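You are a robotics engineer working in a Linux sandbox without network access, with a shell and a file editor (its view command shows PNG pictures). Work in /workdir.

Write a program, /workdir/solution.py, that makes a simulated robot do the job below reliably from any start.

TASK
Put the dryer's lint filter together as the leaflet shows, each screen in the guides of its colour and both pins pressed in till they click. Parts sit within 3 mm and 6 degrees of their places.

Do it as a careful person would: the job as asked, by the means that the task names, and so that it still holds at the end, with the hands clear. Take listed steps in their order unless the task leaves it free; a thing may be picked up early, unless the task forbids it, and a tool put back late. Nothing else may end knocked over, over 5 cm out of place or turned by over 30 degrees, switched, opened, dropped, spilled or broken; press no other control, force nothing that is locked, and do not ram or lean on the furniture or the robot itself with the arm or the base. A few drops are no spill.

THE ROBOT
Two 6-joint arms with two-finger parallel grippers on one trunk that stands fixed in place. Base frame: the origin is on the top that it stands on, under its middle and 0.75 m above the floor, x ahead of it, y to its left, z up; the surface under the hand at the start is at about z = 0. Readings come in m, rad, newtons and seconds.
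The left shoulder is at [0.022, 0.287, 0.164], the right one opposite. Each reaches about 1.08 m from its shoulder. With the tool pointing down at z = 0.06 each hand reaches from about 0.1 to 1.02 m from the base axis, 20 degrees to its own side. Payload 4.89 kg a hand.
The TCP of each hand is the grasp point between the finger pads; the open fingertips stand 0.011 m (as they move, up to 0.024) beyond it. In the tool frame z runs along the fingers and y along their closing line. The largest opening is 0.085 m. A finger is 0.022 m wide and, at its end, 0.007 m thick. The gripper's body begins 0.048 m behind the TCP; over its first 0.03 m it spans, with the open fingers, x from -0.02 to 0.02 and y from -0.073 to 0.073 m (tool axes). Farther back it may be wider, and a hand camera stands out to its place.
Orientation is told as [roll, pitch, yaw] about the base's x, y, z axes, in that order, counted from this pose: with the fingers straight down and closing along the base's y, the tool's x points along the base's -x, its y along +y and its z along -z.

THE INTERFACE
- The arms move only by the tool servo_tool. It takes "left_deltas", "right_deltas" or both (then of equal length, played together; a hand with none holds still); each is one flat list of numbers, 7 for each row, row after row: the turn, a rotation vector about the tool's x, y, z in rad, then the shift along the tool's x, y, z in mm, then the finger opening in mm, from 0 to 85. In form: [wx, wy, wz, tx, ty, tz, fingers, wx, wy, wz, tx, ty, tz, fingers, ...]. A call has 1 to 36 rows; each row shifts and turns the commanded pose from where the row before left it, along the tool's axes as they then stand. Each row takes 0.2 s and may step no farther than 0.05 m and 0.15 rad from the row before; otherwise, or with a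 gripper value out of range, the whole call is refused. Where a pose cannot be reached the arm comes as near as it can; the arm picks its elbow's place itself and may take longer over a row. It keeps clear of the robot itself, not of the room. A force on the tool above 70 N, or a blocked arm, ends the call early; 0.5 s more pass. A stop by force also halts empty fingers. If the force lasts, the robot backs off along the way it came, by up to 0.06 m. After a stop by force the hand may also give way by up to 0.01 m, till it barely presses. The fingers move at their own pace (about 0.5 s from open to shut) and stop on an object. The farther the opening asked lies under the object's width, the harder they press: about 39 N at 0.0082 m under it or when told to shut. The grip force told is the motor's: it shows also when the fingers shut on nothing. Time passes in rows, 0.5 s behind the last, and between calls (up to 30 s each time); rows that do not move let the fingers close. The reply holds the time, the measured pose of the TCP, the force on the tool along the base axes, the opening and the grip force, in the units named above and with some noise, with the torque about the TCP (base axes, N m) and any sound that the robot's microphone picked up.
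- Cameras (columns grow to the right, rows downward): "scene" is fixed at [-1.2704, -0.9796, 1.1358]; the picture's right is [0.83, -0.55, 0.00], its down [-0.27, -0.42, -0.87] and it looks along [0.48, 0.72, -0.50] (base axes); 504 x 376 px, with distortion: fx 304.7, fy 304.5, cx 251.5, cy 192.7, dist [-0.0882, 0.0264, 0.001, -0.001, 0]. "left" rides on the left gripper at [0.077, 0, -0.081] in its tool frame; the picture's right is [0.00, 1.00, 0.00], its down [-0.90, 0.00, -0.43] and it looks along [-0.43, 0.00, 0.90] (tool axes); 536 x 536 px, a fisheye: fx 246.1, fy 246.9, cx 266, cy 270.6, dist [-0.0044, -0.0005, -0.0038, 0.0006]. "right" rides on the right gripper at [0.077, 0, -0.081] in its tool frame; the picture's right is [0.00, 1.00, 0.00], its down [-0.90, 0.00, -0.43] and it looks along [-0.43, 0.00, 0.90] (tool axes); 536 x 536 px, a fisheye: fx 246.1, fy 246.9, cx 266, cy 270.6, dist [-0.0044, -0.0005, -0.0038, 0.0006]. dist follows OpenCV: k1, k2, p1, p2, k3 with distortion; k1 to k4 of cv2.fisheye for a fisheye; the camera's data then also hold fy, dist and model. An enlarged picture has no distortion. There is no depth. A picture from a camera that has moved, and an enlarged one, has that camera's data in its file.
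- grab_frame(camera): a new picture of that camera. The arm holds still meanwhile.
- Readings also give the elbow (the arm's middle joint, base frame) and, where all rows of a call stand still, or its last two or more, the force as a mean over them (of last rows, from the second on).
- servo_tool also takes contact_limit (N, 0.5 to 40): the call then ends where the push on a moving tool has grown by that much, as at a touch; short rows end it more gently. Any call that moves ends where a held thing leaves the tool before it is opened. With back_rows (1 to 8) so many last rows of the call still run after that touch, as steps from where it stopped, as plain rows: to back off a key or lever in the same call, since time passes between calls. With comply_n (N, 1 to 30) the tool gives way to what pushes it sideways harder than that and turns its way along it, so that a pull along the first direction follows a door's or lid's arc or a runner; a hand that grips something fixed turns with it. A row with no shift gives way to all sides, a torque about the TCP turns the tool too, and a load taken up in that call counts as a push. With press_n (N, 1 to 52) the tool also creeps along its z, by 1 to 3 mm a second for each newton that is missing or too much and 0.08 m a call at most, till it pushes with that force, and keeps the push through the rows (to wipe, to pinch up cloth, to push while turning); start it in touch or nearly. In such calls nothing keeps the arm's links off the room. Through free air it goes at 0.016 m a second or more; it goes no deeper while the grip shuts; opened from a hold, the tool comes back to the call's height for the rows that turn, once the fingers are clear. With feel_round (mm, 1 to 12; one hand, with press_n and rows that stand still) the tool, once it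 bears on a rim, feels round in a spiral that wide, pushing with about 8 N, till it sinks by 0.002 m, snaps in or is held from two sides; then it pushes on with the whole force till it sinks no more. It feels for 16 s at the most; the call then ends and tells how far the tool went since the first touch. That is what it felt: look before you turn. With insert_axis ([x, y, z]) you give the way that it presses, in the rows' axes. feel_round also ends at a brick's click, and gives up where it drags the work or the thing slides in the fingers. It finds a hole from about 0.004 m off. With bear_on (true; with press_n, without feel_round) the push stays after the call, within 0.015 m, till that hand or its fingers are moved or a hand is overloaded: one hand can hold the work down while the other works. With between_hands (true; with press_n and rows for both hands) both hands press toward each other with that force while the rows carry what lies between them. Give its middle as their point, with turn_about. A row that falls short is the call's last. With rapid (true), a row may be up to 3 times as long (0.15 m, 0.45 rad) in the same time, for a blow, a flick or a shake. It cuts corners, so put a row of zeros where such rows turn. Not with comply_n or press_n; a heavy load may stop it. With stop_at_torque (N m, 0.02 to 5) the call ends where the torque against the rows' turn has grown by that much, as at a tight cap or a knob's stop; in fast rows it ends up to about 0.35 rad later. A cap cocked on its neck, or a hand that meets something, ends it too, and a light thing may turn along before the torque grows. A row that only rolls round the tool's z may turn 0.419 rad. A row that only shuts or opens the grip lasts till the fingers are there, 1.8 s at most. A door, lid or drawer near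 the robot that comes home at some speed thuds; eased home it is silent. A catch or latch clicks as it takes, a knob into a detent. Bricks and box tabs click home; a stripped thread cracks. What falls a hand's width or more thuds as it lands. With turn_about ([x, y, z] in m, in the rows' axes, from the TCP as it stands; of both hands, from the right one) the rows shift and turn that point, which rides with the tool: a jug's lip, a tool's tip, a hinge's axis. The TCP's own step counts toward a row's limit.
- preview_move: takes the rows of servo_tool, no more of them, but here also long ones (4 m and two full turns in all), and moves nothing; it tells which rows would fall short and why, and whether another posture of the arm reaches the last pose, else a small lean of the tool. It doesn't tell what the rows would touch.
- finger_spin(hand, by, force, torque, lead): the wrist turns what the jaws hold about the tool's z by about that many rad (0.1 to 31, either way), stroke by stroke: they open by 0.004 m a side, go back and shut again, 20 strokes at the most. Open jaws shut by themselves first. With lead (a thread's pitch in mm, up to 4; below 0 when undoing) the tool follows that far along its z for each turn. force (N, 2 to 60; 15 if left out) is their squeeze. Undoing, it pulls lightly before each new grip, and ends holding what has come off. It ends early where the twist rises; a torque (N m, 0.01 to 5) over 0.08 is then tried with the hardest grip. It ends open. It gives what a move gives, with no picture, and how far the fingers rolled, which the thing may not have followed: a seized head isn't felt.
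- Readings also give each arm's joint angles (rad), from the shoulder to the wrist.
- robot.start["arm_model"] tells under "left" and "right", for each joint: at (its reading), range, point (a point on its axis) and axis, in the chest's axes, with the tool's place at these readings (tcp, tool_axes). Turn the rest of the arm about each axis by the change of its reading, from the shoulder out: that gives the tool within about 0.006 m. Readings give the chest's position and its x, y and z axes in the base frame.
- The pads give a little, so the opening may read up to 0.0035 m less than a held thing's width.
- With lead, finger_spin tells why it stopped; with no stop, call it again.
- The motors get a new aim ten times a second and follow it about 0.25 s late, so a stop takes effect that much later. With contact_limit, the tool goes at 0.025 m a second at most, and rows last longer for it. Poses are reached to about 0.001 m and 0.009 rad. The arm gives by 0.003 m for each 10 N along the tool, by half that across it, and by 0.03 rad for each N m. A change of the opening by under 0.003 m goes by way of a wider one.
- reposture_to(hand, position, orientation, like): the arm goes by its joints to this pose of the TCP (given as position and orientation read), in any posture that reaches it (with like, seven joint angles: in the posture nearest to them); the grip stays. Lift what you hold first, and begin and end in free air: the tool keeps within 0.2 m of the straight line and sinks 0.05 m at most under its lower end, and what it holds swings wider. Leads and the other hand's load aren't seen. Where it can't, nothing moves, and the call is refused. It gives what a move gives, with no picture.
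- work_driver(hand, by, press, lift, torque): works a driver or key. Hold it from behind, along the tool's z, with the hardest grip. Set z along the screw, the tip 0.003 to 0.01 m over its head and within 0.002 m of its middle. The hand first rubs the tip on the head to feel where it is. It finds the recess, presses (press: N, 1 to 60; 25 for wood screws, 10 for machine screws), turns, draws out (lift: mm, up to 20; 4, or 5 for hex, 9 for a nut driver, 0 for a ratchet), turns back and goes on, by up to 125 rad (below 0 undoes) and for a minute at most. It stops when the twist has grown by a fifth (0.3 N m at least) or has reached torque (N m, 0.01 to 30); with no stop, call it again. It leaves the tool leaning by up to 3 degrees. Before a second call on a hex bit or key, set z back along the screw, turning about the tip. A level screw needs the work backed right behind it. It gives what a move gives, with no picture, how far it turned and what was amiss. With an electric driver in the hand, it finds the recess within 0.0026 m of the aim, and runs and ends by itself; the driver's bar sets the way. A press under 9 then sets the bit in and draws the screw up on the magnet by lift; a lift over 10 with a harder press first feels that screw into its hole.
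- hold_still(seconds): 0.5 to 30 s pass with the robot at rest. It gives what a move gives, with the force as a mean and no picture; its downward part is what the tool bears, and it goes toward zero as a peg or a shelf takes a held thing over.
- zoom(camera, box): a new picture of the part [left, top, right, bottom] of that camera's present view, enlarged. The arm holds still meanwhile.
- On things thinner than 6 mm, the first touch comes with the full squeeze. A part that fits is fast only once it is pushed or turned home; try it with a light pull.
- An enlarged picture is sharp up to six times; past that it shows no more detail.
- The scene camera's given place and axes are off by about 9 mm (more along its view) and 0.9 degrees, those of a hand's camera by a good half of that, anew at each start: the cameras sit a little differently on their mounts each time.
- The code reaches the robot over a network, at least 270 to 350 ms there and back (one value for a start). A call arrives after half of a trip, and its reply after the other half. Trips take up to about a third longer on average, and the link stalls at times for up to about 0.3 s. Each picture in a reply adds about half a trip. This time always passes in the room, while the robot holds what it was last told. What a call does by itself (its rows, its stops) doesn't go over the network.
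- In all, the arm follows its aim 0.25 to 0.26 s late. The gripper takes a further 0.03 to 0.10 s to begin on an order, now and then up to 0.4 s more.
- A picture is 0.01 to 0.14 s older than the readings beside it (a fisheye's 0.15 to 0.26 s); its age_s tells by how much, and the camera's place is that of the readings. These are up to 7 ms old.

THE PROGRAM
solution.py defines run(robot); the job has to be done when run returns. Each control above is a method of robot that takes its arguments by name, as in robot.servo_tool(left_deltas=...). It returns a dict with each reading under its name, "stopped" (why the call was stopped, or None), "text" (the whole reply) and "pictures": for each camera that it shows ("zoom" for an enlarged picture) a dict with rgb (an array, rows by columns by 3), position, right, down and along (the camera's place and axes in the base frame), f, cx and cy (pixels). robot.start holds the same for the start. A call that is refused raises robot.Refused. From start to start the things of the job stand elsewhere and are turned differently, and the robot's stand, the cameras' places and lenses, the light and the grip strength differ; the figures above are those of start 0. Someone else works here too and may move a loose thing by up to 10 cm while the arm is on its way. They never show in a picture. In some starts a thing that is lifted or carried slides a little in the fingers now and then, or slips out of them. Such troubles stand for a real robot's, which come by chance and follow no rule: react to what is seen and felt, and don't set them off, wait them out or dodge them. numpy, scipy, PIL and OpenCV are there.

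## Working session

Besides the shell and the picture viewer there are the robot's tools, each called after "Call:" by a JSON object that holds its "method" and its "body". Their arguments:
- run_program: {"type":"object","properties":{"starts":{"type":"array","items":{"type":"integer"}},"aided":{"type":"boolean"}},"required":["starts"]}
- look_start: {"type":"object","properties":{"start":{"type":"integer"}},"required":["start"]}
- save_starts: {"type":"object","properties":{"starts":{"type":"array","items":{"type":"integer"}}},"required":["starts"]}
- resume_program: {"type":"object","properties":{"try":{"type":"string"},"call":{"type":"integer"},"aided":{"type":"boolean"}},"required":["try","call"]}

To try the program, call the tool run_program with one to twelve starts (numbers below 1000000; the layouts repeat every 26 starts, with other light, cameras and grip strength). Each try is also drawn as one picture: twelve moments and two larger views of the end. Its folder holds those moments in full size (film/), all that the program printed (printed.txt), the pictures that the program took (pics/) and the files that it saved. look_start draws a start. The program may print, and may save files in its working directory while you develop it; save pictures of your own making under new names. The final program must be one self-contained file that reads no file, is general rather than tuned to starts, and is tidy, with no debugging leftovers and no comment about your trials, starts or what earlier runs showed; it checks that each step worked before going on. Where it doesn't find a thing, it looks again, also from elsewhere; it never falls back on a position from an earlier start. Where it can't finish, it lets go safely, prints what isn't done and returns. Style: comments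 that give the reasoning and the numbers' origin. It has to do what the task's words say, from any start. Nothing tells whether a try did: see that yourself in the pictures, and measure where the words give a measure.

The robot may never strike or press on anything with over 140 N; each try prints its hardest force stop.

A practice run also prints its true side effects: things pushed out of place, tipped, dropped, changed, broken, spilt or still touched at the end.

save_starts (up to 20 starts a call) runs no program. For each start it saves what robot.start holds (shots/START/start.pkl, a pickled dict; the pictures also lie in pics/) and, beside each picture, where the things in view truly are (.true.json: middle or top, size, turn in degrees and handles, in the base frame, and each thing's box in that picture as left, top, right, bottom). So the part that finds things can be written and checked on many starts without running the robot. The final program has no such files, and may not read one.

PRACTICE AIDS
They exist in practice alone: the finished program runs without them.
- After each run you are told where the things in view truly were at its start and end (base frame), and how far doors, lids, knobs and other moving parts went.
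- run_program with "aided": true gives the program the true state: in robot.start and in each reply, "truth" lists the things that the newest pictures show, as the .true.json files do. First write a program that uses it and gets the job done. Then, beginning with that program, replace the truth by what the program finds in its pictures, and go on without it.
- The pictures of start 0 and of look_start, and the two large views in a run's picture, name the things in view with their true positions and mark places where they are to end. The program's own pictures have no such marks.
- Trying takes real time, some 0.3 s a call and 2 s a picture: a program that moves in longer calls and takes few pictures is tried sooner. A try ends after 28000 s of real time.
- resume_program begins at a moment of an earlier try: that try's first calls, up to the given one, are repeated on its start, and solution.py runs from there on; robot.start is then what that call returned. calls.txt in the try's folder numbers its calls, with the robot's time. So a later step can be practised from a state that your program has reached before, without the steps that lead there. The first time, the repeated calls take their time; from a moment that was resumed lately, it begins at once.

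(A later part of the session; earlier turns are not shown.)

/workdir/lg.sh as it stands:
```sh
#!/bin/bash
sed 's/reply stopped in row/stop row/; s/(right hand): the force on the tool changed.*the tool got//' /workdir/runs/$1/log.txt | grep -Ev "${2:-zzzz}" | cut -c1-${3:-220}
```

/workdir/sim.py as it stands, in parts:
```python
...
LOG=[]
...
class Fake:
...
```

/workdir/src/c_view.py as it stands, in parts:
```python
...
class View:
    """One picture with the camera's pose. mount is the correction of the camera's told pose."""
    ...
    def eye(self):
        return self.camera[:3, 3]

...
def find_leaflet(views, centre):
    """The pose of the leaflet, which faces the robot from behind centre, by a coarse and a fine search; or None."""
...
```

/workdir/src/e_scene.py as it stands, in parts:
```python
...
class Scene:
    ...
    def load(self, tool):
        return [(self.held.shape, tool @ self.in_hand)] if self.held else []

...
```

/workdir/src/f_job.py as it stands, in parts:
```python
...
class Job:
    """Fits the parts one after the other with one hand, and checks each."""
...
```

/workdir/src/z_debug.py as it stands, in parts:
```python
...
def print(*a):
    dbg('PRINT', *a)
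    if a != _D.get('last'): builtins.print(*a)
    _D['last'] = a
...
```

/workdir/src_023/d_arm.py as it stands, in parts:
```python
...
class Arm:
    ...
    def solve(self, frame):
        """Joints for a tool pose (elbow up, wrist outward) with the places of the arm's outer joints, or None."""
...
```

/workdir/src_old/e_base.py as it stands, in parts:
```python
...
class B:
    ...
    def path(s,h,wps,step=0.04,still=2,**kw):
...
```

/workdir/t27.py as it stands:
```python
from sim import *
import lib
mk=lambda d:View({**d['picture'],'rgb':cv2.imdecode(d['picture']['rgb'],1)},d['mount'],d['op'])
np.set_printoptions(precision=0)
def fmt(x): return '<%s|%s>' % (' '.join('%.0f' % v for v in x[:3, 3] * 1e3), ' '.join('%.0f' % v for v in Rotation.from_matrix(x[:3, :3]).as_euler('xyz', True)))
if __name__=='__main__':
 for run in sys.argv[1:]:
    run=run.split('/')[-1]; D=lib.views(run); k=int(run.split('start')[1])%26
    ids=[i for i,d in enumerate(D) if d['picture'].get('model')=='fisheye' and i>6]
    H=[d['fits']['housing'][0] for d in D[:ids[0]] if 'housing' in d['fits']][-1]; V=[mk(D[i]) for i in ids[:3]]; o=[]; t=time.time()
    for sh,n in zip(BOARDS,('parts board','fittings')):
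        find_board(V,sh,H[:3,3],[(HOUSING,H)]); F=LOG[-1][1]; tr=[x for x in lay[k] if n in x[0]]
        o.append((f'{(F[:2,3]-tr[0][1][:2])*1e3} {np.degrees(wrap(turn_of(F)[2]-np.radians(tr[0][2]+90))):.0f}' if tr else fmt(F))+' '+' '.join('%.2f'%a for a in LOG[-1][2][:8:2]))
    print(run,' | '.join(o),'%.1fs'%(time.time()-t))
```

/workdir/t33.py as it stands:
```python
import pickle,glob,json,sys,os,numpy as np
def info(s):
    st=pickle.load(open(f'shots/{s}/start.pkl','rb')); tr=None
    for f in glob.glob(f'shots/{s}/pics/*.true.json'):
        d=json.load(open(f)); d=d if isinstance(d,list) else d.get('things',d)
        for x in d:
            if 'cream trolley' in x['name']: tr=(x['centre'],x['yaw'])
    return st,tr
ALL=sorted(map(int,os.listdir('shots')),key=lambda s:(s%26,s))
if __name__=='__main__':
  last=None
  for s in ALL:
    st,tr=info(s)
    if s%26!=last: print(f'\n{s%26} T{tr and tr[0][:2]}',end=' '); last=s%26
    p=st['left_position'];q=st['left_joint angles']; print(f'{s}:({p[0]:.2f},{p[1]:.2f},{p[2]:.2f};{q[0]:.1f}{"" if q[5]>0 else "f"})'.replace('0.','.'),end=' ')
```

Call:
{"method": "save_starts", "body": {"starts": [128,154,180,206,232,258,284,310,336,362,175,201,227,253,279,305,331,357,383,409]}}

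```text
shots/128: start.pkl, pics/000_scene.true.json, pics/000_right.true.json, pics/000_left.true.json
shots/154: start.pkl, pics/000_scene.true.json, pics/000_right.true.json, pics/000_left.true.json
shots/180: start.pkl, pics/000_scene.true.json, pics/000_right.true.json, pics/000_left.true.json
shots/206: start.pkl, pics/000_scene.true.json, pics/000_right.true.json, pics/000_left.true.json
shots/232: start.pkl, pics/000_scene.true.json, pics/000_right.true.json, pics/000_left.true.json
shots/258: start.pkl, pics/000_scene.true.json, pics/000_right.true.json, pics/000_left.true.json
shots/284: start.pkl, pics/000_scene.true.json, pics/000_right.true.json, pics/000_left.true.json
shots/310: start.pkl, pics/000_scene.true.json, pics/000_right.true.json, pics/000_left.true.json
shots/336: start.pkl, pics/000_scene.true.json, pics/000_right.true.json, pics/000_left.true.json
shots/362: start.pkl, pics/000_scene.true.json, pics/000_right.true.json, pics/000_left.true.json
shots/175: start.pkl, pics/000_scene.true.json, pics/000_right.true.json, pics/000_left.true.json
shots/201: start.pkl, pics/000_scene.true.json, pics/000_right.true.json, pics/000_left.true.json
shots/227: start.pkl, pics/000_scene.true.json, pics/000_right.true.json, pics/000_left.true.json
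shots/253: start.pkl, pics/000_scene.true.json, pics/000_right.true.json, pics/000_left.true.json
shots/279: start.pkl, pics/000_scene.true.json, pics/000_right.true.json, pics/000_left.true.json
shots/305: start.pkl, pics/000_scene.true.json, pics/000_right.true.json, pics/000_left.true.json
shots/331: start.pkl, pics/000_scene.true.json, pics/000_right.true.json, pics/000_left.true.json
shots/357: start.pkl, pics/000_scene.true.json, pics/000_right.true.json, pics/000_left.true.json
shots/383: start.pkl, pics/000_scene.true.json, pics/000_right.true.json, pics/000_left.true.json
shots/409: start.pkl, pics/000_scene.true.json, pics/000_right.true.json, pics/000_left.true.json
```

Call:
{"method": "save_starts", "body": {"starts": [55,81,107,59,85,111,87,113,139,116,142,168,100,126,152,77,103,129,155,181]}}

```text
shots/55: start.pkl, pics/000_scene.true.json, pics/000_right.true.json, pics/000_left.true.json
shots/81: start.pkl, pics/000_scene.true.json, pics/000_right.true.json, pics/000_left.true.json
shots/107: start.pkl, pics/000_scene.true.json, pics/000_right.true.json, pics/000_left.true.json
shots/59: start.pkl, pics/000_scene.true.json, pics/000_right.true.json, pics/000_left.true.json
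shots/85: start.pkl, pics/000_scene.true.json, pics/000_right.true.json, pics/000_left.true.json
shots/111: start.pkl, pics/000_scene.true.json, pics/000_right.true.json, pics/000_left.true.json
shots/87: start.pkl, pics/000_scene.true.json, pics/000_right.true.json, pics/000_left.true.json
shots/113: start.pkl, pics/000_scene.true.json, pics/000_right.true.json, pics/000_left.true.json
shots/139: start.pkl, pics/000_scene.true.json, pics/000_right.true.json, pics/000_left.true.json
shots/116: start.pkl, pics/000_scene.true.json, pics/000_right.true.json, pics/000_left.true.json
shots/142: start.pkl, pics/000_scene.true.json, pics/000_right.true.json, pics/000_left.true.json
shots/168: start.pkl, pics/000_scene.true.json, pics/000_right.true.json, pics/000_left.true.json
shots/100: start.pkl, pics/000_scene.true.json, pics/000_right.true.json, pics/000_left.true.json
shots/126: start.pkl, pics/000_scene.true.json, pics/000_right.true.json, pics/000_left.true.json
shots/152: start.pkl, pics/000_scene.true.json, pics/000_right.true.json, pics/000_left.true.json
shots/77: start.pkl, pics/000_scene.true.json, pics/000_right.true.json, pics/000_left.true.json
shots/103: start.pkl, pics/000_scene.true.json, pics/000_right.true.json, pics/000_left.true.json
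shots/129: start.pkl, pics/000_scene.true.json, pics/000_right.true.json, pics/000_left.true.json
shots/155: start.pkl, pics/000_scene.true.json, pics/000_right.true.json, pics/000_left.true.json
shots/181: start.pkl, pics/000_scene.true.json, pics/000_right.true.json, pics/000_left.true.json
```

```bash
cd /workdir && python3 t33.py | grep -E '^(3|7|9|12|22|19|24|25) '; cat > t34.py <<'EOF'
from t27 import *
from t33 import info,ALL
last=None
for s in ALL:
    st,tr=info(s)
    if st['left_position'][1]<.31: continue
    t=time.time(); find_leaflet([View(st['pictures']['left'],np.eye(4))],np.array([.25,st['right_position'][1],0]))
    print(s,s%26,'y%.2f'%st['left_position'][1],'%.2f'%LOG[-1][2],end=' | ')
print(time.time()-t)
EOF
python3 t34.py; python3 - <<'EOF'
import pickle,glob,collections
seen={}
for f in glob.glob('/workdir/runs/*/path.pkl'):
    try: st=pickle.load(open(f,'rb'))[1]
    except Exception: continue
    s=int(f.split('start')[1].split('/')[0].split('_')[0])
    if st['time_s']==0: seen[s]=st
print(' '.join(f"{s}:({st['left_position'][0]:.2f},{st['left_position'][1]:.2f};{st['left_joint angles'][0]:.1f})".replace('0.','.') for s,st in sorted(seen.items(),key=lambda x:x[0]%26) if s>25))
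EOF
```

```text
3 T[0.488, 0.475] 3:(.47,.71,.27;-.9) 29:(.47,.71,.27;-.9) 55:(.42,.75,.36;-1.0) 81:(.47,.71,.27;-.9) 107:(.47,.71,.27;-.9) 
7 T[0.488, 0.475] 7:(.30,.25,.32;.1) 59:(.47,.71,.27;-.9) 85:(.47,.71,.27;-.9) 111:(.47,.71,.27;-.9) 
9 T[0.488, 0.475] 9:(.47,.71,.27;-.9) 87:(.47,.71,.27;-.9) 113:(.40,.77,.36;-1.1) 139:(.40,.77,.36;-1.1) 
12 T[0.488, 0.475] 12:(.36,.15,.36;.4f) 38:(.34,.19,.36;-2.1) 116:(.36,.15,.36;.4f) 142:(.36,.15,.36;.4f) 168:(.35,.18,.36;-2.1) 
19 T[0.361, 0.646] 19:(.35,.32,.36;-.1) 45:(.35,.32,.35;-.1) 71:(.46,.45,.26;-.4) 97:(.47,.45,.28;-.4) 123:(.42,.37,.31;-.2) 149:(.50,.37,.30;-.2) 175:(.33,.34,.33;-.2) 201:(.47,.39,.28;-.3) 227:(.39,.40,.31;-.4) 253:(.48,.35,.26;-.2) 279:(.43,.36,.33;-.2) 305:(.44,.35,.35;-.2) 331:(.50,.41,.29;-.3) 357:(.54,.44,.26;-.3) 383:(.34,.34,.33;-.2) 409:(.33,.34,.36;-.2) 
22 T[0.488, 0.475] 22:(.47,.71,.27;-.9) 48:(.47,.71,.27;-.9) 100:(.30,.24,.28;.2) 126:(.30,.25,.30;.1) 152:(.47,.71,.27;-.9) 2024:(.30,.24,.27;.2) 
24 TNone 24:(.62,.49,.27;-.4) 50:(.62,.49,.27;-.4) 128:(.62,.49,.27;-.4) 154:(.62,.49,.27;-.4) 180:(.62,.49,.27;-.4) 206:(.62,.49,.27;-.4) 232:(.62,.49,.27;-.4) 258:(.62,.49,.27;-.4) 284:(.62,.49,.27;-.4) 310:(.62,.49,.27;-.4) 336:(.62,.49,.27;-.4) 362:(.62,.49,.27;-.4) 1012:(.62,.49,.27;-.4) 
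25 T[0.488, 0.525] 25:(.34,.33,.26;-.2) 77:(.30,.25,.35;.1) 103:(.29,.26,.31;.1) 129:(.34,.33,.33;-.2) 155:(.31,.24,.30;.2) 181:(.28,.27,.35;.1) 
3 3 y0.71 0.12 | 29 3 y0.71 0.13 | 55 3 y0.75 0.10 | 81 3 y0.71 0.14 | 107 3 y0.71 0.14 | 59 7 y0.71 0.13 | 85 7 y0.71 0.10 | 111 7 y0.71 0.13 | 9 9 y0.71 0.14 | 87 9 y0.71 0.12 | 113 9 y0.77 0.18 | 139 9 y0.77 0.13 | 19 19 y0.32 0.63 | 45 19 y0.32 0.61 | 71 19 y0.45 0.44 | 97 19 y0.45 0.49 | 123 19 y0.37 0.51 | 149 19 y0.37 0.50 | 175 19 y0.34 0.50 | 201 19 y0.39 0.47 | 227 19 y0.40 0.55 | 253 19 y0.35 0.44 | 279 19 y0.36 0.50 | 305 19 y0.35 0.53 | 331 19 y0.41 0.52 | 357 19 y0.44 0.31 | 383 19 y0.34 0.59 | 409 19 y0.34 0.54 | 22 22 y0.71 0.13 | 48 22 y0.71 0.10 | 152 22 y0.71 0.14 | 24 24 y0.49 0.22 | 50 24 y0.49 0.21 | 128 24 y0.49 0.21 | 154 24 y0.49 0.22 | 180 24 y0.49 0.18 | 206 24 y0.49 0.22 | 232 24 y0.49 0.26 | 258 24 y0.49 0.21 | 284 24 y0.49 0.21 | 310 24 y0.49 0.23 | 336 24 y0.49 0.20 | 362 24 y0.49 0.19 | 1012 24 y0.49 0.20 | 25 25 y0.33 0.46 | 129 25 y0.33 0.47 | 0.796978235244751
52:(.34,.19;.3) 27:(.29,.26;.1) 53:(.29,.26;.1) 79:(.30,.25;.1) 54:(.33,.21;.3) 28:(.32,.22;.2) 56:(.31,.24;.2) 30:(.33,.20;.3) 82:(.33,.21;.3) 31:(.26,.29;-.0) 57:(.27,.28;.0) 58:(.29,.26;.1) 32:(.29,.25;.1) 33:(.47,.71;-.9) 60:(.32,.22;.2) 34:(.33,.20;.3) 86:(.34,.20;.3) 35:(.47,.71;-.9) 61:(.47,.71;-.9) 88:(.33,.21;.3) 36:(.33,.21;.3) 62:(.35,.16;.4) 37:(.32,.22;.2) 63:(.34,.19;.3) 64:(.36,.13;.4) 90:(.35,.16;-2.1) 39:(.26,.28;.0) 65:(.26,.29;-.0) 66:(.29,.26;.1) 68:(.31,.23;.2) 43:(.31,.24;.2) 44:(.33,.21;.3) 70:(.33,.20;.3) 71:(.46,.45;-.4) 47:(.34,.18;.3) 74:(.38,.78;-1.1) 75:(.29,.26;.1) 50:(.62,.49;-.4) 102:(.62,.49;-.4) 76:(.62,.49;-.4) 51:(.34,.33;-.2)
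```

```bash
cd /workdir && cat > t35.py <<'EOF'
from t33 import *
import collections
S={s:info(s)[0] for s in ALL}
for f in glob.glob('/workdir/runs/*/path.pkl'):
    try: st=pickle.load(open(f,'rb'))[1]
    except Exception: continue
    if st['time_s']==0: S.setdefault(int(f.split('start')[1].split('/')[0].split('_')[0]),st)
if __name__=='__main__':
  G=collections.defaultdict(list)
  for s,st in S.items():
    k=s%26; ly=st['left_position'][1]; G['19' if k==19 else '24' if k==24 else 'out' if ly>.6 else 'in'].append([ly-st['right_position'][1],*st['right_position'],st['right_joint angles'][0],st['right_joint angles'][5],st['right_orientation'][2]])
  np.set_printoptions(precision=2,suppress=True)
  for k,v in G.items(): print(k,len(v),np.min(v,0),np.max(v,0))
EOF
python3 t35.py; grep -l park t*.py
```

```text
in 75 [ 0.23  0.39 -0.27  0.25  0.03  1.57 -0.  ] [0.46 0.67 0.02 0.36 0.65 1.57 0.  ]
out 19 [ 0.76  0.52 -0.21  0.26  0.14  1.57 -0.  ] [ 0.97  0.64 -0.06  0.36  0.41  1.57  0.  ]
19 16 [ 0.33  0.39 -0.11  0.26  0.29  1.57  0.  ] [0.56 0.63 0.   0.36 0.64 1.57 0.  ]
24 15 [ 0.77  0.65 -0.28  0.27  0.01  1.57  0.  ] [ 0.77  0.65 -0.28  0.27  0.01  1.57  0.  ]
```

```bash
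cd /workdir && ./lg.sh 025_start79 'board|follow|hold' 230 | awk '$2 ~ /^v9[1-7]$/' | sed 's/right hand would fall short: row [0-9, ]*//' | awk '{k=$4 $5 $6 $7 $8 $9 $10; if ($4!="preview" || ++n[$2]<=2) print}' | head -30; ./lg.sh 025_start86 'board|follow|hold' 230 | awk '$2 ~ /^v(9[6-9]|100)$/' | sed 's/right hand would fall short: row [0-9, ]*//' | awk '{if ($4!="preview" || ++n[$2]<=3) print}' | head -30; tail -4 runs/025_start79/log.txt | head -1 | cut -c1-250; python3 - <<'EOF'
from t27 import *
for r in ('79','86'):
    path,_=pickle.load(open(f'runs/025_start{r}/path.pkl','rb')); arm=Job(Fake()).arm
    for t,side,poses,op,held in path[-11:]: s=arm.solve(poses[0]); print(r,'%.0f'%t,len(poses),fmt(poses[0]),fmt(poses[-1]),s and (s[0]*100).round())
EOF
```

```text
804.1 v91 c541 survey pin ((<153.0 214.0 16.5|179.7 2.0 -70.4> 0.985))
804.1 v91 c557 plan inf None
804.1 v91 c564 plan 0.85 (0.021 <153.0 214.0 57.4|180.0 0.0 150.0> None)
829.2 v93 c570 inspect pin <153.1 213.0 20.5|177.9 8.6 -149.4> 0.678 0.522
829.2 v93 c587   preview (row 13: the arm would meet the robot's body; short by 0.006 m and 0.0 rad; no clear posture reaches the last pose from here; it does with t
829.2 v93 c588   preview (row 18: the arm would meet the robot's body; short by 0.027 m and 0.0 rad; no clear posture reaches the last pose from here; it does with the t
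829.2 v93 c598 plan 12.8 (0.021 <172.3 213.2 22.7|180.0 -60.0 -179.3> <76.6 160.6 10.5|120.0 -90.0 0.0>)
853.5 v95 c604 inspect pin <153.5 213.7 19.7|179.6 0.1 -151.1> 0.827 0.778
853.5 v95 c621   preview (row 16: the arm would meet the robot's body; short by 0.006 m and 0.0 rad; no clear posture reaches the last pose from here; it does with t
853.5 v95 c622   preview (row 21: the arm would meet the robot's body; short by 0.03 m and 0.0 rad; no clear posture reaches the last pose from here; it does with the to
853.5 v95 c629 plan 12.3 (0.021 <134.4 214.0 21.9|-180.0 -60.0 -1.1> <76.6 160.6 10.5|120.0 -90.0 0.0>)
883.8 v97 c644 inspect pin <153.2 214.1 19.7|-179.8 -0.7 50.4> 0.862 0.864
883.8 v97 c645   preview (row 2: the arm would meet the robot's body; short by 0.005 m and 0.0 rad; another posture of the arm reaches the last pose)
883.8 v97 c646   preview (row 2: the arm would meet the robot's body; short by 0.014 m and 0.0 rad; another posture of the arm reaches the last pose)
883.8 v97 c890 plan inf None
883.8 v97 c890 PRINT no way to take the pin; looking again
977.4 v97 c918 PRINT the pin wasn't found; looking again
987.8 v97 c946 PRINT the pin wasn't found; looking again
998.1 v97 c974 PRINT the pin wasn't found; looking again
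1008.3 v97 c1002 PRINT the pin wasn't found; looking again
1018.7 v97 c1003 PRINT SKIPPED pin
1020.3 v97 c1004 PRINT the filter is together
1020.3 v97 c1004 real 1.33e+03 cpu 163
882.0 v96 c629 survey pin ((<140.0 229.4 17.9|-178.5 1.8 24.3> 0.994))
882.0 v96 c630   preview (row 21: the arm would meet the other arm; short by 0.007 m and 0.105 rad; no clear posture reaches the last pose from here; it does with the to
882.0 v96 c631   preview (row 24: the arm would meet the other arm; short by 0.02 m and 0.0 rad; no clear posture reaches the last pose from here; it does with the tool 
882.0 v96 c632   preview (row 29: the arm would meet the other arm; short by 0.023 m and 0.0 rad; no clear posture reaches the last pose from here; it does with the tool
882.0 v96 c655 plan inf None
882.0 v96 c662 plan 0.849 (0.021 <140.0 229.4 57.4|180.0 0.0 150.0> None)
909.7 v98 c668 inspect pin <140.4 229.5 21.1|179.7 0.4 159.6> 0.853 0.818
909.7 v98 c669   preview (row 22: the arm would meet the other arm; short by 0.004 m and 0.14 rad; no clear posture reaches the last pose from here; it does with the too
909.7 v98 c670   preview (row 26: the arm would meet the other arm; short by 0.02 m and 0.0 rad; no clear posture reaches the last pose from here; it does with the tool 
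909.7 v98 c671   preview (row 22: the arm would meet the other arm; short by 0.034 m and 0.0 rad; no clear posture reaches the last pose from here; it does with the tool turned 
909.7 v98 c697 plan 11.6 (0.021 <158.4 222.8 23.3|180.0 -60.0 159.6> <400.1 -7.6 10.5|90.0 -90.0 0.0>)
931.7 v100 c703 inspect pin <140.0 229.7 19.7|179.7 0.5 -46.7> 0.79 0.727
931.7 v100 c704   preview (row 20: the arm would meet the other arm; short by 0.004 m and 0.14 rad; no clear posture reaches the last pose from here; it does with the too
931.7 v100 c705   preview (row 24: the arm would meet the other arm; short by 0.021 m and 0.0 rad; no clear posture reaches the last pose from here; it does with the tool
931.7 v100 c706   preview (row 30: the arm would meet the other arm; short by 0.025 m and 0.0 rad; no clear posture reaches the last pose from here; it does with the tool
931.7 v100 c732 plan 11.8 (0.021 <120.8 230.3 21.9|-180.0 -60.0 -1.7> <400.1 -7.6 10.5|90.0 -90.0 0.0>)
931.7 v100 c747 PRINT the hand can't get there; looking again
955.0 v100 c777 plan 11.8 (0.021 <120.8 230.3 21.9|-180.0 -60.0 -1.7> <400.1 -7.6 10.5|90.0 -90.0 0.0>)
955.0 v100 c792 PRINT the hand can't get there; looking again
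977.3 v100 c822 plan 11.8 (0.021 <120.8 230.3 21.9|-180.0 -60.0 -1.7> <400.1 -7.6 10.5|90.0 -90.0 0.0>)
977.3 v100 c837 PRINT the hand can't get there; looking again
999.8 v100 c867 plan 11.8 (0.021 <120.8 230.3 21.9|-180.0 -60.0 -1.7> <400.1 -7.6 10.5|90.0 -90.0 0.0>)
999.8 v100 c882 PRINT the hand can't get there; looking again
1022.9 v100 c912 plan 11.8 (0.021 <120.8 230.3 21.9|-180.0 -60.0 -1.7> <400.1 -7.6 10.5|90.0 -90.0 0.0>)
1022.9 v100 c927 PRINT the hand can't get there; looking again
1045.6 v100 c928 PRINT SKIPPED pin
1047.2 v100 c929 PRINT the filter is together
1047.2 v100 c929 real 1.31e+03 cpu 193
1008.3 v97 c1002 PRINT the pin wasn't found; looking again
79 829 6 <193 129 155|180 0 150> <162 196 135|180 0 150> [110.  24.   0. 181. 205. 157. 162.]
79 851 8 <162 196 135|180 0 150> <207 125 153|180 -60 -179> [119.  39.   0. 166. 205. 157. 172.]
79 854 6 <209 125 154|180 -60 -179> <180 195 133|180 -60 -179> [ 79.  56.   0. 146. 113.  92.  45.]
79 881 10 <179 195 132|180 -60 -179> <189 292 153|-180 -60 -1> [ 89.  68.   0. 133. 117.  84.  54.]
79 884 6 <190 291 153|-179 -59 -3> <144 197 133|-180 -60 -1> [ 149.   72.    0.  142.  222.  260. -165.]
79 977 2 <145 197 133|180 -60 -1> <145 197 133|180 -60 -1> [ 156.   58.    0.  174.  231.  262. -156.]
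79 988 2 <145 197 133|180 -60 -1> <145 197 133|180 -60 -1> [ 155.   58.    0.  174.  231.  262. -156.]
79 998 2 <146 196 132|180 -60 -1> <146 196 133|180 -60 -1> [ 155.   57.    0.  174.  231.  262. -156.]
79 1008 2 <145 196 134|180 -60 -1> <145 196 134|180 -60 -1> [ 155.   57.    0.  174.  230.  262. -156.]
79 1019 2 <145 196 134|180 -60 -1> <145 196 134|180 -60 -1> [ 155.   57.    0.  174.  231.  262. -156.]
79 1020 2 <145 196 134|180 -60 -1> <145 196 220|180 -60 -1> [ 155.   57.    0.  174.  230.  262. -156.]
86 882 8 <400 16 302|180 0 -180> <220 216 300|180 0 146> [ 66.  11.   0. 157. 169. 157.  66.]
86 907 7 <221 215 297|-180 -0 146> <183 145 155|180 0 150> [112.  36.   0. 126. 162. 157. 172.]
86 910 6 <184 145 156|180 0 150> <149 212 135|180 0 150> [112.  27.   0. 177. 204. 157. 165.]
86 929 7 <149 212 136|180 0 150> <197 136 153|180 -60 160> [122.  42.   0. 161. 204. 157. 175.]
86 932 6 <198 136 153|-180 -60 159> <166 205 133|180 -60 160> [ 73.  41.   0. 176. 149.  69.  77.]
86 955 2 <165 203 132|-180 -60 160> <165 203 133|-180 -60 160> [ 85.  52.   0. 168. 164.  63.  92.]
86 977 2 <165 203 133|-180 -60 159> <165 203 133|-180 -60 159> [ 85.  51.   0. 168. 164.  63.  92.]
86 1000 2 <165 203 133|-180 -60 159> <165 203 133|-180 -60 159> [ 85.  51.   0. 168. 164.  63.  92.]
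86 1023 2 <165 203 133|-180 -60 159> <165 203 133|-180 -60 159> [ 85.  51.   0. 168. 164.  63.  92.]
86 1046 2 <165 203 134|-180 -60 159> <165 203 134|-180 -60 159> [ 85.  51.   0. 168. 164.  63.  92.]
86 1047 2 <165 203 134|-180 -60 159> <165 203 220|-180 -60 159> [ 85.  51.   0. 168. 164.  63.  92.]
```

```bash
cd /workdir && ls && ./build.sh && wc -l src/*.py && cat src/d_arm.py
```

```text
audit.py
build.sh
dr.py
ed.py
lay.py
lay.txt
lg.sh
lib.py
m006.pkl
m18.npy
mall.pkl
mall2.pkl
mont.py
moved.py
pics
runs
shots
show.py
sim.py
sol_014.py
sol_019.py
sol_023.py
solution.py
src
src_013
src_014
src_018
src_019
src_023
src_old
start0
t1.py
t10.py
t11.py
t12.py
t13.py
t14.py
t15.py
t16.py
t17.py
t18.py
t19.py
t2.py
t20.py
t21.py
t22.py
t23.py
t24.py
t25.py
t26.py
t27.py
t28.py
t29.py
t3.py
t30.py
t31.py
t32.py
t33.py
t34.py
t35.py
t4.py
t5.py
t6.py
t7.py
t8.py
t9.py
v
1889 solution.py
  190 src/a_geom.py
  204 src/b_parts.py
  414 src/c_view.py
  187 src/d_arm.py
  349 src/e_scene.py
  445 src/f_job.py
  100 src/z_debug.py
 1889 total
# ---------------------------------------------------------------- an arm

class Trouble(Exception):
    """A step didn't work out; the caller looks again and tries anew."""


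class Arm:
    """Kinematics of one arm and its moves, given as poses of the tool in the base frame."""

    def __init__(self, robot, side):
        self.robot, self.side, self.reply = robot, side, robot.start
        self.asked = MAX_OPENING
        self.heard = ""
        self.tool = self.measured()
        model = robot.start["arm_model"][side]
        chest = pose(robot.start["chest position"], np.array(robot.start["chest axes"]).T)
        self.at, self.range = np.array(model["at"]), np.array(model["range"])
        self.points = carry(chest, np.array(model["point"]))
        self.axes = unit(np.array(model["axis"]) @ chest[:3, :3].T)
        self.home = chest @ pose(model["tcp"], turn(turn_of(np.array(model["tool_axes"]).T)))
        self.base = self.points[0] * [1, 1, 0]
        # The arms mirror each other: the first joint turns the right one to the left, and the reverse.
        self.mirror = np.sign(self.axes[0, 2])
        steps = np.diff(self.points[[1, 3, 4]], axis=0)
        self.upper, self.fore = np.linalg.norm(np.cross(steps, self.axes[1]), axis=1)
        self.offset = (self.points[5] - self.points[0]) @ self.axes[1]
        self.wrist = (self.points[6] - self.points[4]) @ self.axes[5] * -self.mirror
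        self.length = (self.home[:3, 3] - self.points[5]) @ self.home[:3, 2]

    def read(self, name):
        return np.array(self.reply[f"{self.side}_{name}"])

    def measured(self):
        return pose(self.read("position"), Rotation.from_euler("xyz", self.read("orientation")).as_matrix() @ DOWN)

    @property
    def opening(self):
        return float(self.read("opening"))

    def forward(self, joints):
        frame = np.eye(4)
        for point, axis, angle in zip(self.points, self.axes, joints - self.at):
            rotation = turn(axis * angle)
            frame = frame @ pose(point - rotation @ point, rotation)
        return frame @ self.home

    def solve(self, frame):
        """Joints for a tool pose (elbow up, wrist outward) with the places of the arm's outer joints, or None."""
        along = frame[:3, 2]
        hand = frame[:3, 3] - self.length * along
        out = hand - self.points[0]
        radius = np.hypot(out[0], out[1])
        if radius < 1.15 * abs(self.offset):
            return None
        heading = np.arctan2(out[1], out[0]) - np.arcsin(self.offset / radius)
        ahead, across = turn(EZ * heading)[:, :2].T
        link = unit(np.cross(along, across))
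        wrist = hand - self.wrist * link
        far, high = (wrist - self.points[0]) @ ahead, wrist[2] - self.points[1, 2]
        bend = (far ** 2 + high ** 2 - self.upper ** 2 - self.fore ** 2) / (2 * self.upper * self.fore)
        # Near a straight elbow or a wrist in line with it, small moves need fast joints.
        if abs(bend) > 0.975 or abs(along @ across) > 0.9:
            return None
        elbow = np.arccos(bend)
        shoulder = np.arctan2(far, high) - np.arctan2(self.fore * np.sin(elbow), self.upper + self.fore * bend)
        joints = np.array([self.mirror * wrap(heading), shoulder, 0, elbow,
                           shoulder + elbow + np.arctan2(link[2], link @ ahead),
                           np.arccos(self.mirror * along @ across),
                           -self.mirror * np.arctan2(-link @ frame[:3, 1], -link @ frame[:3, 0])])
        margin = np.minimum(0.1, np.ptp(self.range, axis=1) / 2)
        if np.any(joints < self.range[:, 0] + margin) or np.any(joints > self.range[:, 1] - margin):
            return None
        return joints, np.array([hand, wrist, wrist - 1.1 * self.offset * across])

    def route(self, goal, lift, centre, lane):
        """Poses to goal: up, across and down, with the last joint in its range.

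        lift raises a pose to a safe height. The hand turns about centre (tool frame), so that a load
        sweeps as little as it can. It travels and turns in the lane, a level box given by two corners.
        """
        ends = [lift(self.tool), lift(goal)]
        solved = [self.solve(frame) for frame in ends]
        if solved[1] is None:
            return None
        first = self.read("joint angles") if solved[0] is None else solved[0][0]
        last = solved[1][0]
        hand = -self.length * EZ
        nearest = min(0.25, *(np.linalg.norm((carry(frame, hand) - self.base)[:2]) for frame in ends))

        def off_foot(frame):
            out = (carry(frame, hand) - self.base) * [1, 1, 0]
            return lift(shifted(frame, out * max(0, nearest / np.linalg.norm(out) - 1)))

        def in_lane(frame):
            place = carry(frame, centre)[:2]
            return shifted(frame, np.r_[np.clip(place, *lane) - place, 0])

        turns = list(map(in_lane, ends))
        places = [carry(frame, centre) for frame in turns]
        count = int(max(apart(*turns) / 0.15, np.abs(last - first).max() / 0.5)) + 1
        between = []
        for share in np.arange(1, count) / count:
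            rotation = self.forward(first + share * (last - first))[:3, :3]
            between.append(pose(places[0] + share * (places[1] - places[0]) - rotation @ centre, rotation))
        return [ends[0], *map(off_foot, [turns[0], *between, turns[1]]), ends[1], goal]

    def _rows(self, poses, step, twist):
        rows, frame = [], self.tool
        for goal in poses:
            shift, spin = goal[:3, 3] - frame[:3, 3], turn_of(inv(frame) @ goal)
            count = int(np.ceil(max(np.linalg.norm(shift) / step, np.linalg.norm(spin) / twist) - 1e-6))
            for k in range(count):
                axes = frame[:3, :3] @ turn(spin * k / count)
                rows.append([*spin / count, *axes.T @ shift / count / MM, self.asked / MM])
            frame = goal
        return rows

    def _deltas(self, rows):
        return {f"{self.side}_deltas": [float(value) for row in rows for value in row]}

    def _servo(self, rows, **options):
        for first in range(0, len(rows), MAX_ROWS):
            self.reply = self.robot.servo_tool(**self._deltas(rows[first:first + MAX_ROWS]), **options)
            self.heard += self.reply["text"]
            dbg_reply(self)  # DBG
            if self.reply["stopped"]:
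                break
        # Each move starts from the reading, and so makes up for what the last one was off.
        self.tool = self.measured()
        return self.reply["stopped"]

    def reaches(self, poses):
        """Whether the arm can follow these poses from where it is, by the robot's own check."""
        if poses is None or any(self.solve(frame) is None for frame in poses[1:]):
            return False
        # The check skips what lies within a row, so the rows are as short as one call allows.
        for step in (0.03, 0.05, 0.08, 0.13, 0.3):
            rows = self._rows(poses, step, 5 * step)
            if len(rows) <= MAX_ROWS:
                break
        try:
            return not rows or "fall short" not in self.robot.preview_move(**self._deltas(rows[:MAX_ROWS]))["text"]
        except self.robot.Refused:
            return False

    def move(self, poses, step=0.035, twist=0.14, rest=1, **options):
        """Follow the poses at step metres and twist radians a row. Gives why it was stopped, or None."""
        rows, still = self._rows(poses, step, twist), [0] * 6 + [self.asked / MM]
        return self._servo(rows + [still] * (rest if rows else max(rest, 1)), **options)

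    def feel(self, poses, step, force=TOUCH):
        """Go from pose to pose, with a new reading at each, till something is touched. True if it is."""
        return any(self.move([goal], step, contact_limit=force) for goal in poses)

    def shift(self, by, step=0.01, **options):
        return self.move([shifted(self.tool, by)], step, **options)

    def grip(self, opening, pace=1.0):
        """Ask for an opening, at pace metres a row."""
        count = max(1, int(np.ceil(abs(opening - self.asked) / pace)))
        ramp = np.linspace(self.asked, opening, count + 1)[1:]
        self.asked = opening
        return self._servo([[0] * 6 + [width / MM] for width in [*ramp, opening]])

    def park(self):
        """Swing round to behind the robot, by the side that the hand is on.

        The hand starts in free air, but furniture may stand close in front of it and hang above.
        So the arm first turns away as it is. Then it draws itself up, which keeps its links off
        the counter: soon on the way past the trunk, and little by little on the way round outside.
        """
        joints, swing = self.read("joint angles"), np.eye(7)[0]
        inward = abs(self.tool[1, 3]) < abs(self.base[1])
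        heading = turn(EZ * self.mirror * joints[0]) @ EX
        if heading @ (self.tool[:3, 3] - self.base) > 0:
            lean, bend, early, behind = -0.05, 0.65 if joints[5] > 0 else 0.85, 0.35, 2.2 if inward else -2.7
        else:
            # The arm reaches backward over its own shoulder, and can't leave that posture on the way.
            lean, bend, early, behind = -0.5, 0.35, 0.0, joints[0] + (3.2 if inward else -1.7)
        upright = np.array([0, lean, 0, bend, joints[4] + lean + bend - joints[1] - joints[3], *joints[5:]])
        stations = [joints, joints + swing * (early if inward else -early), upright + swing * behind]
        if inward:
            stations.insert(2, upright + swing * (joints[0] + early + 0.6))
        path = [step for pair in zip(stations, stations[1:]) for step in np.linspace(*pair, 11)[1:]]
        return self.move([self.forward(step) for step in path], step=0.045)
```

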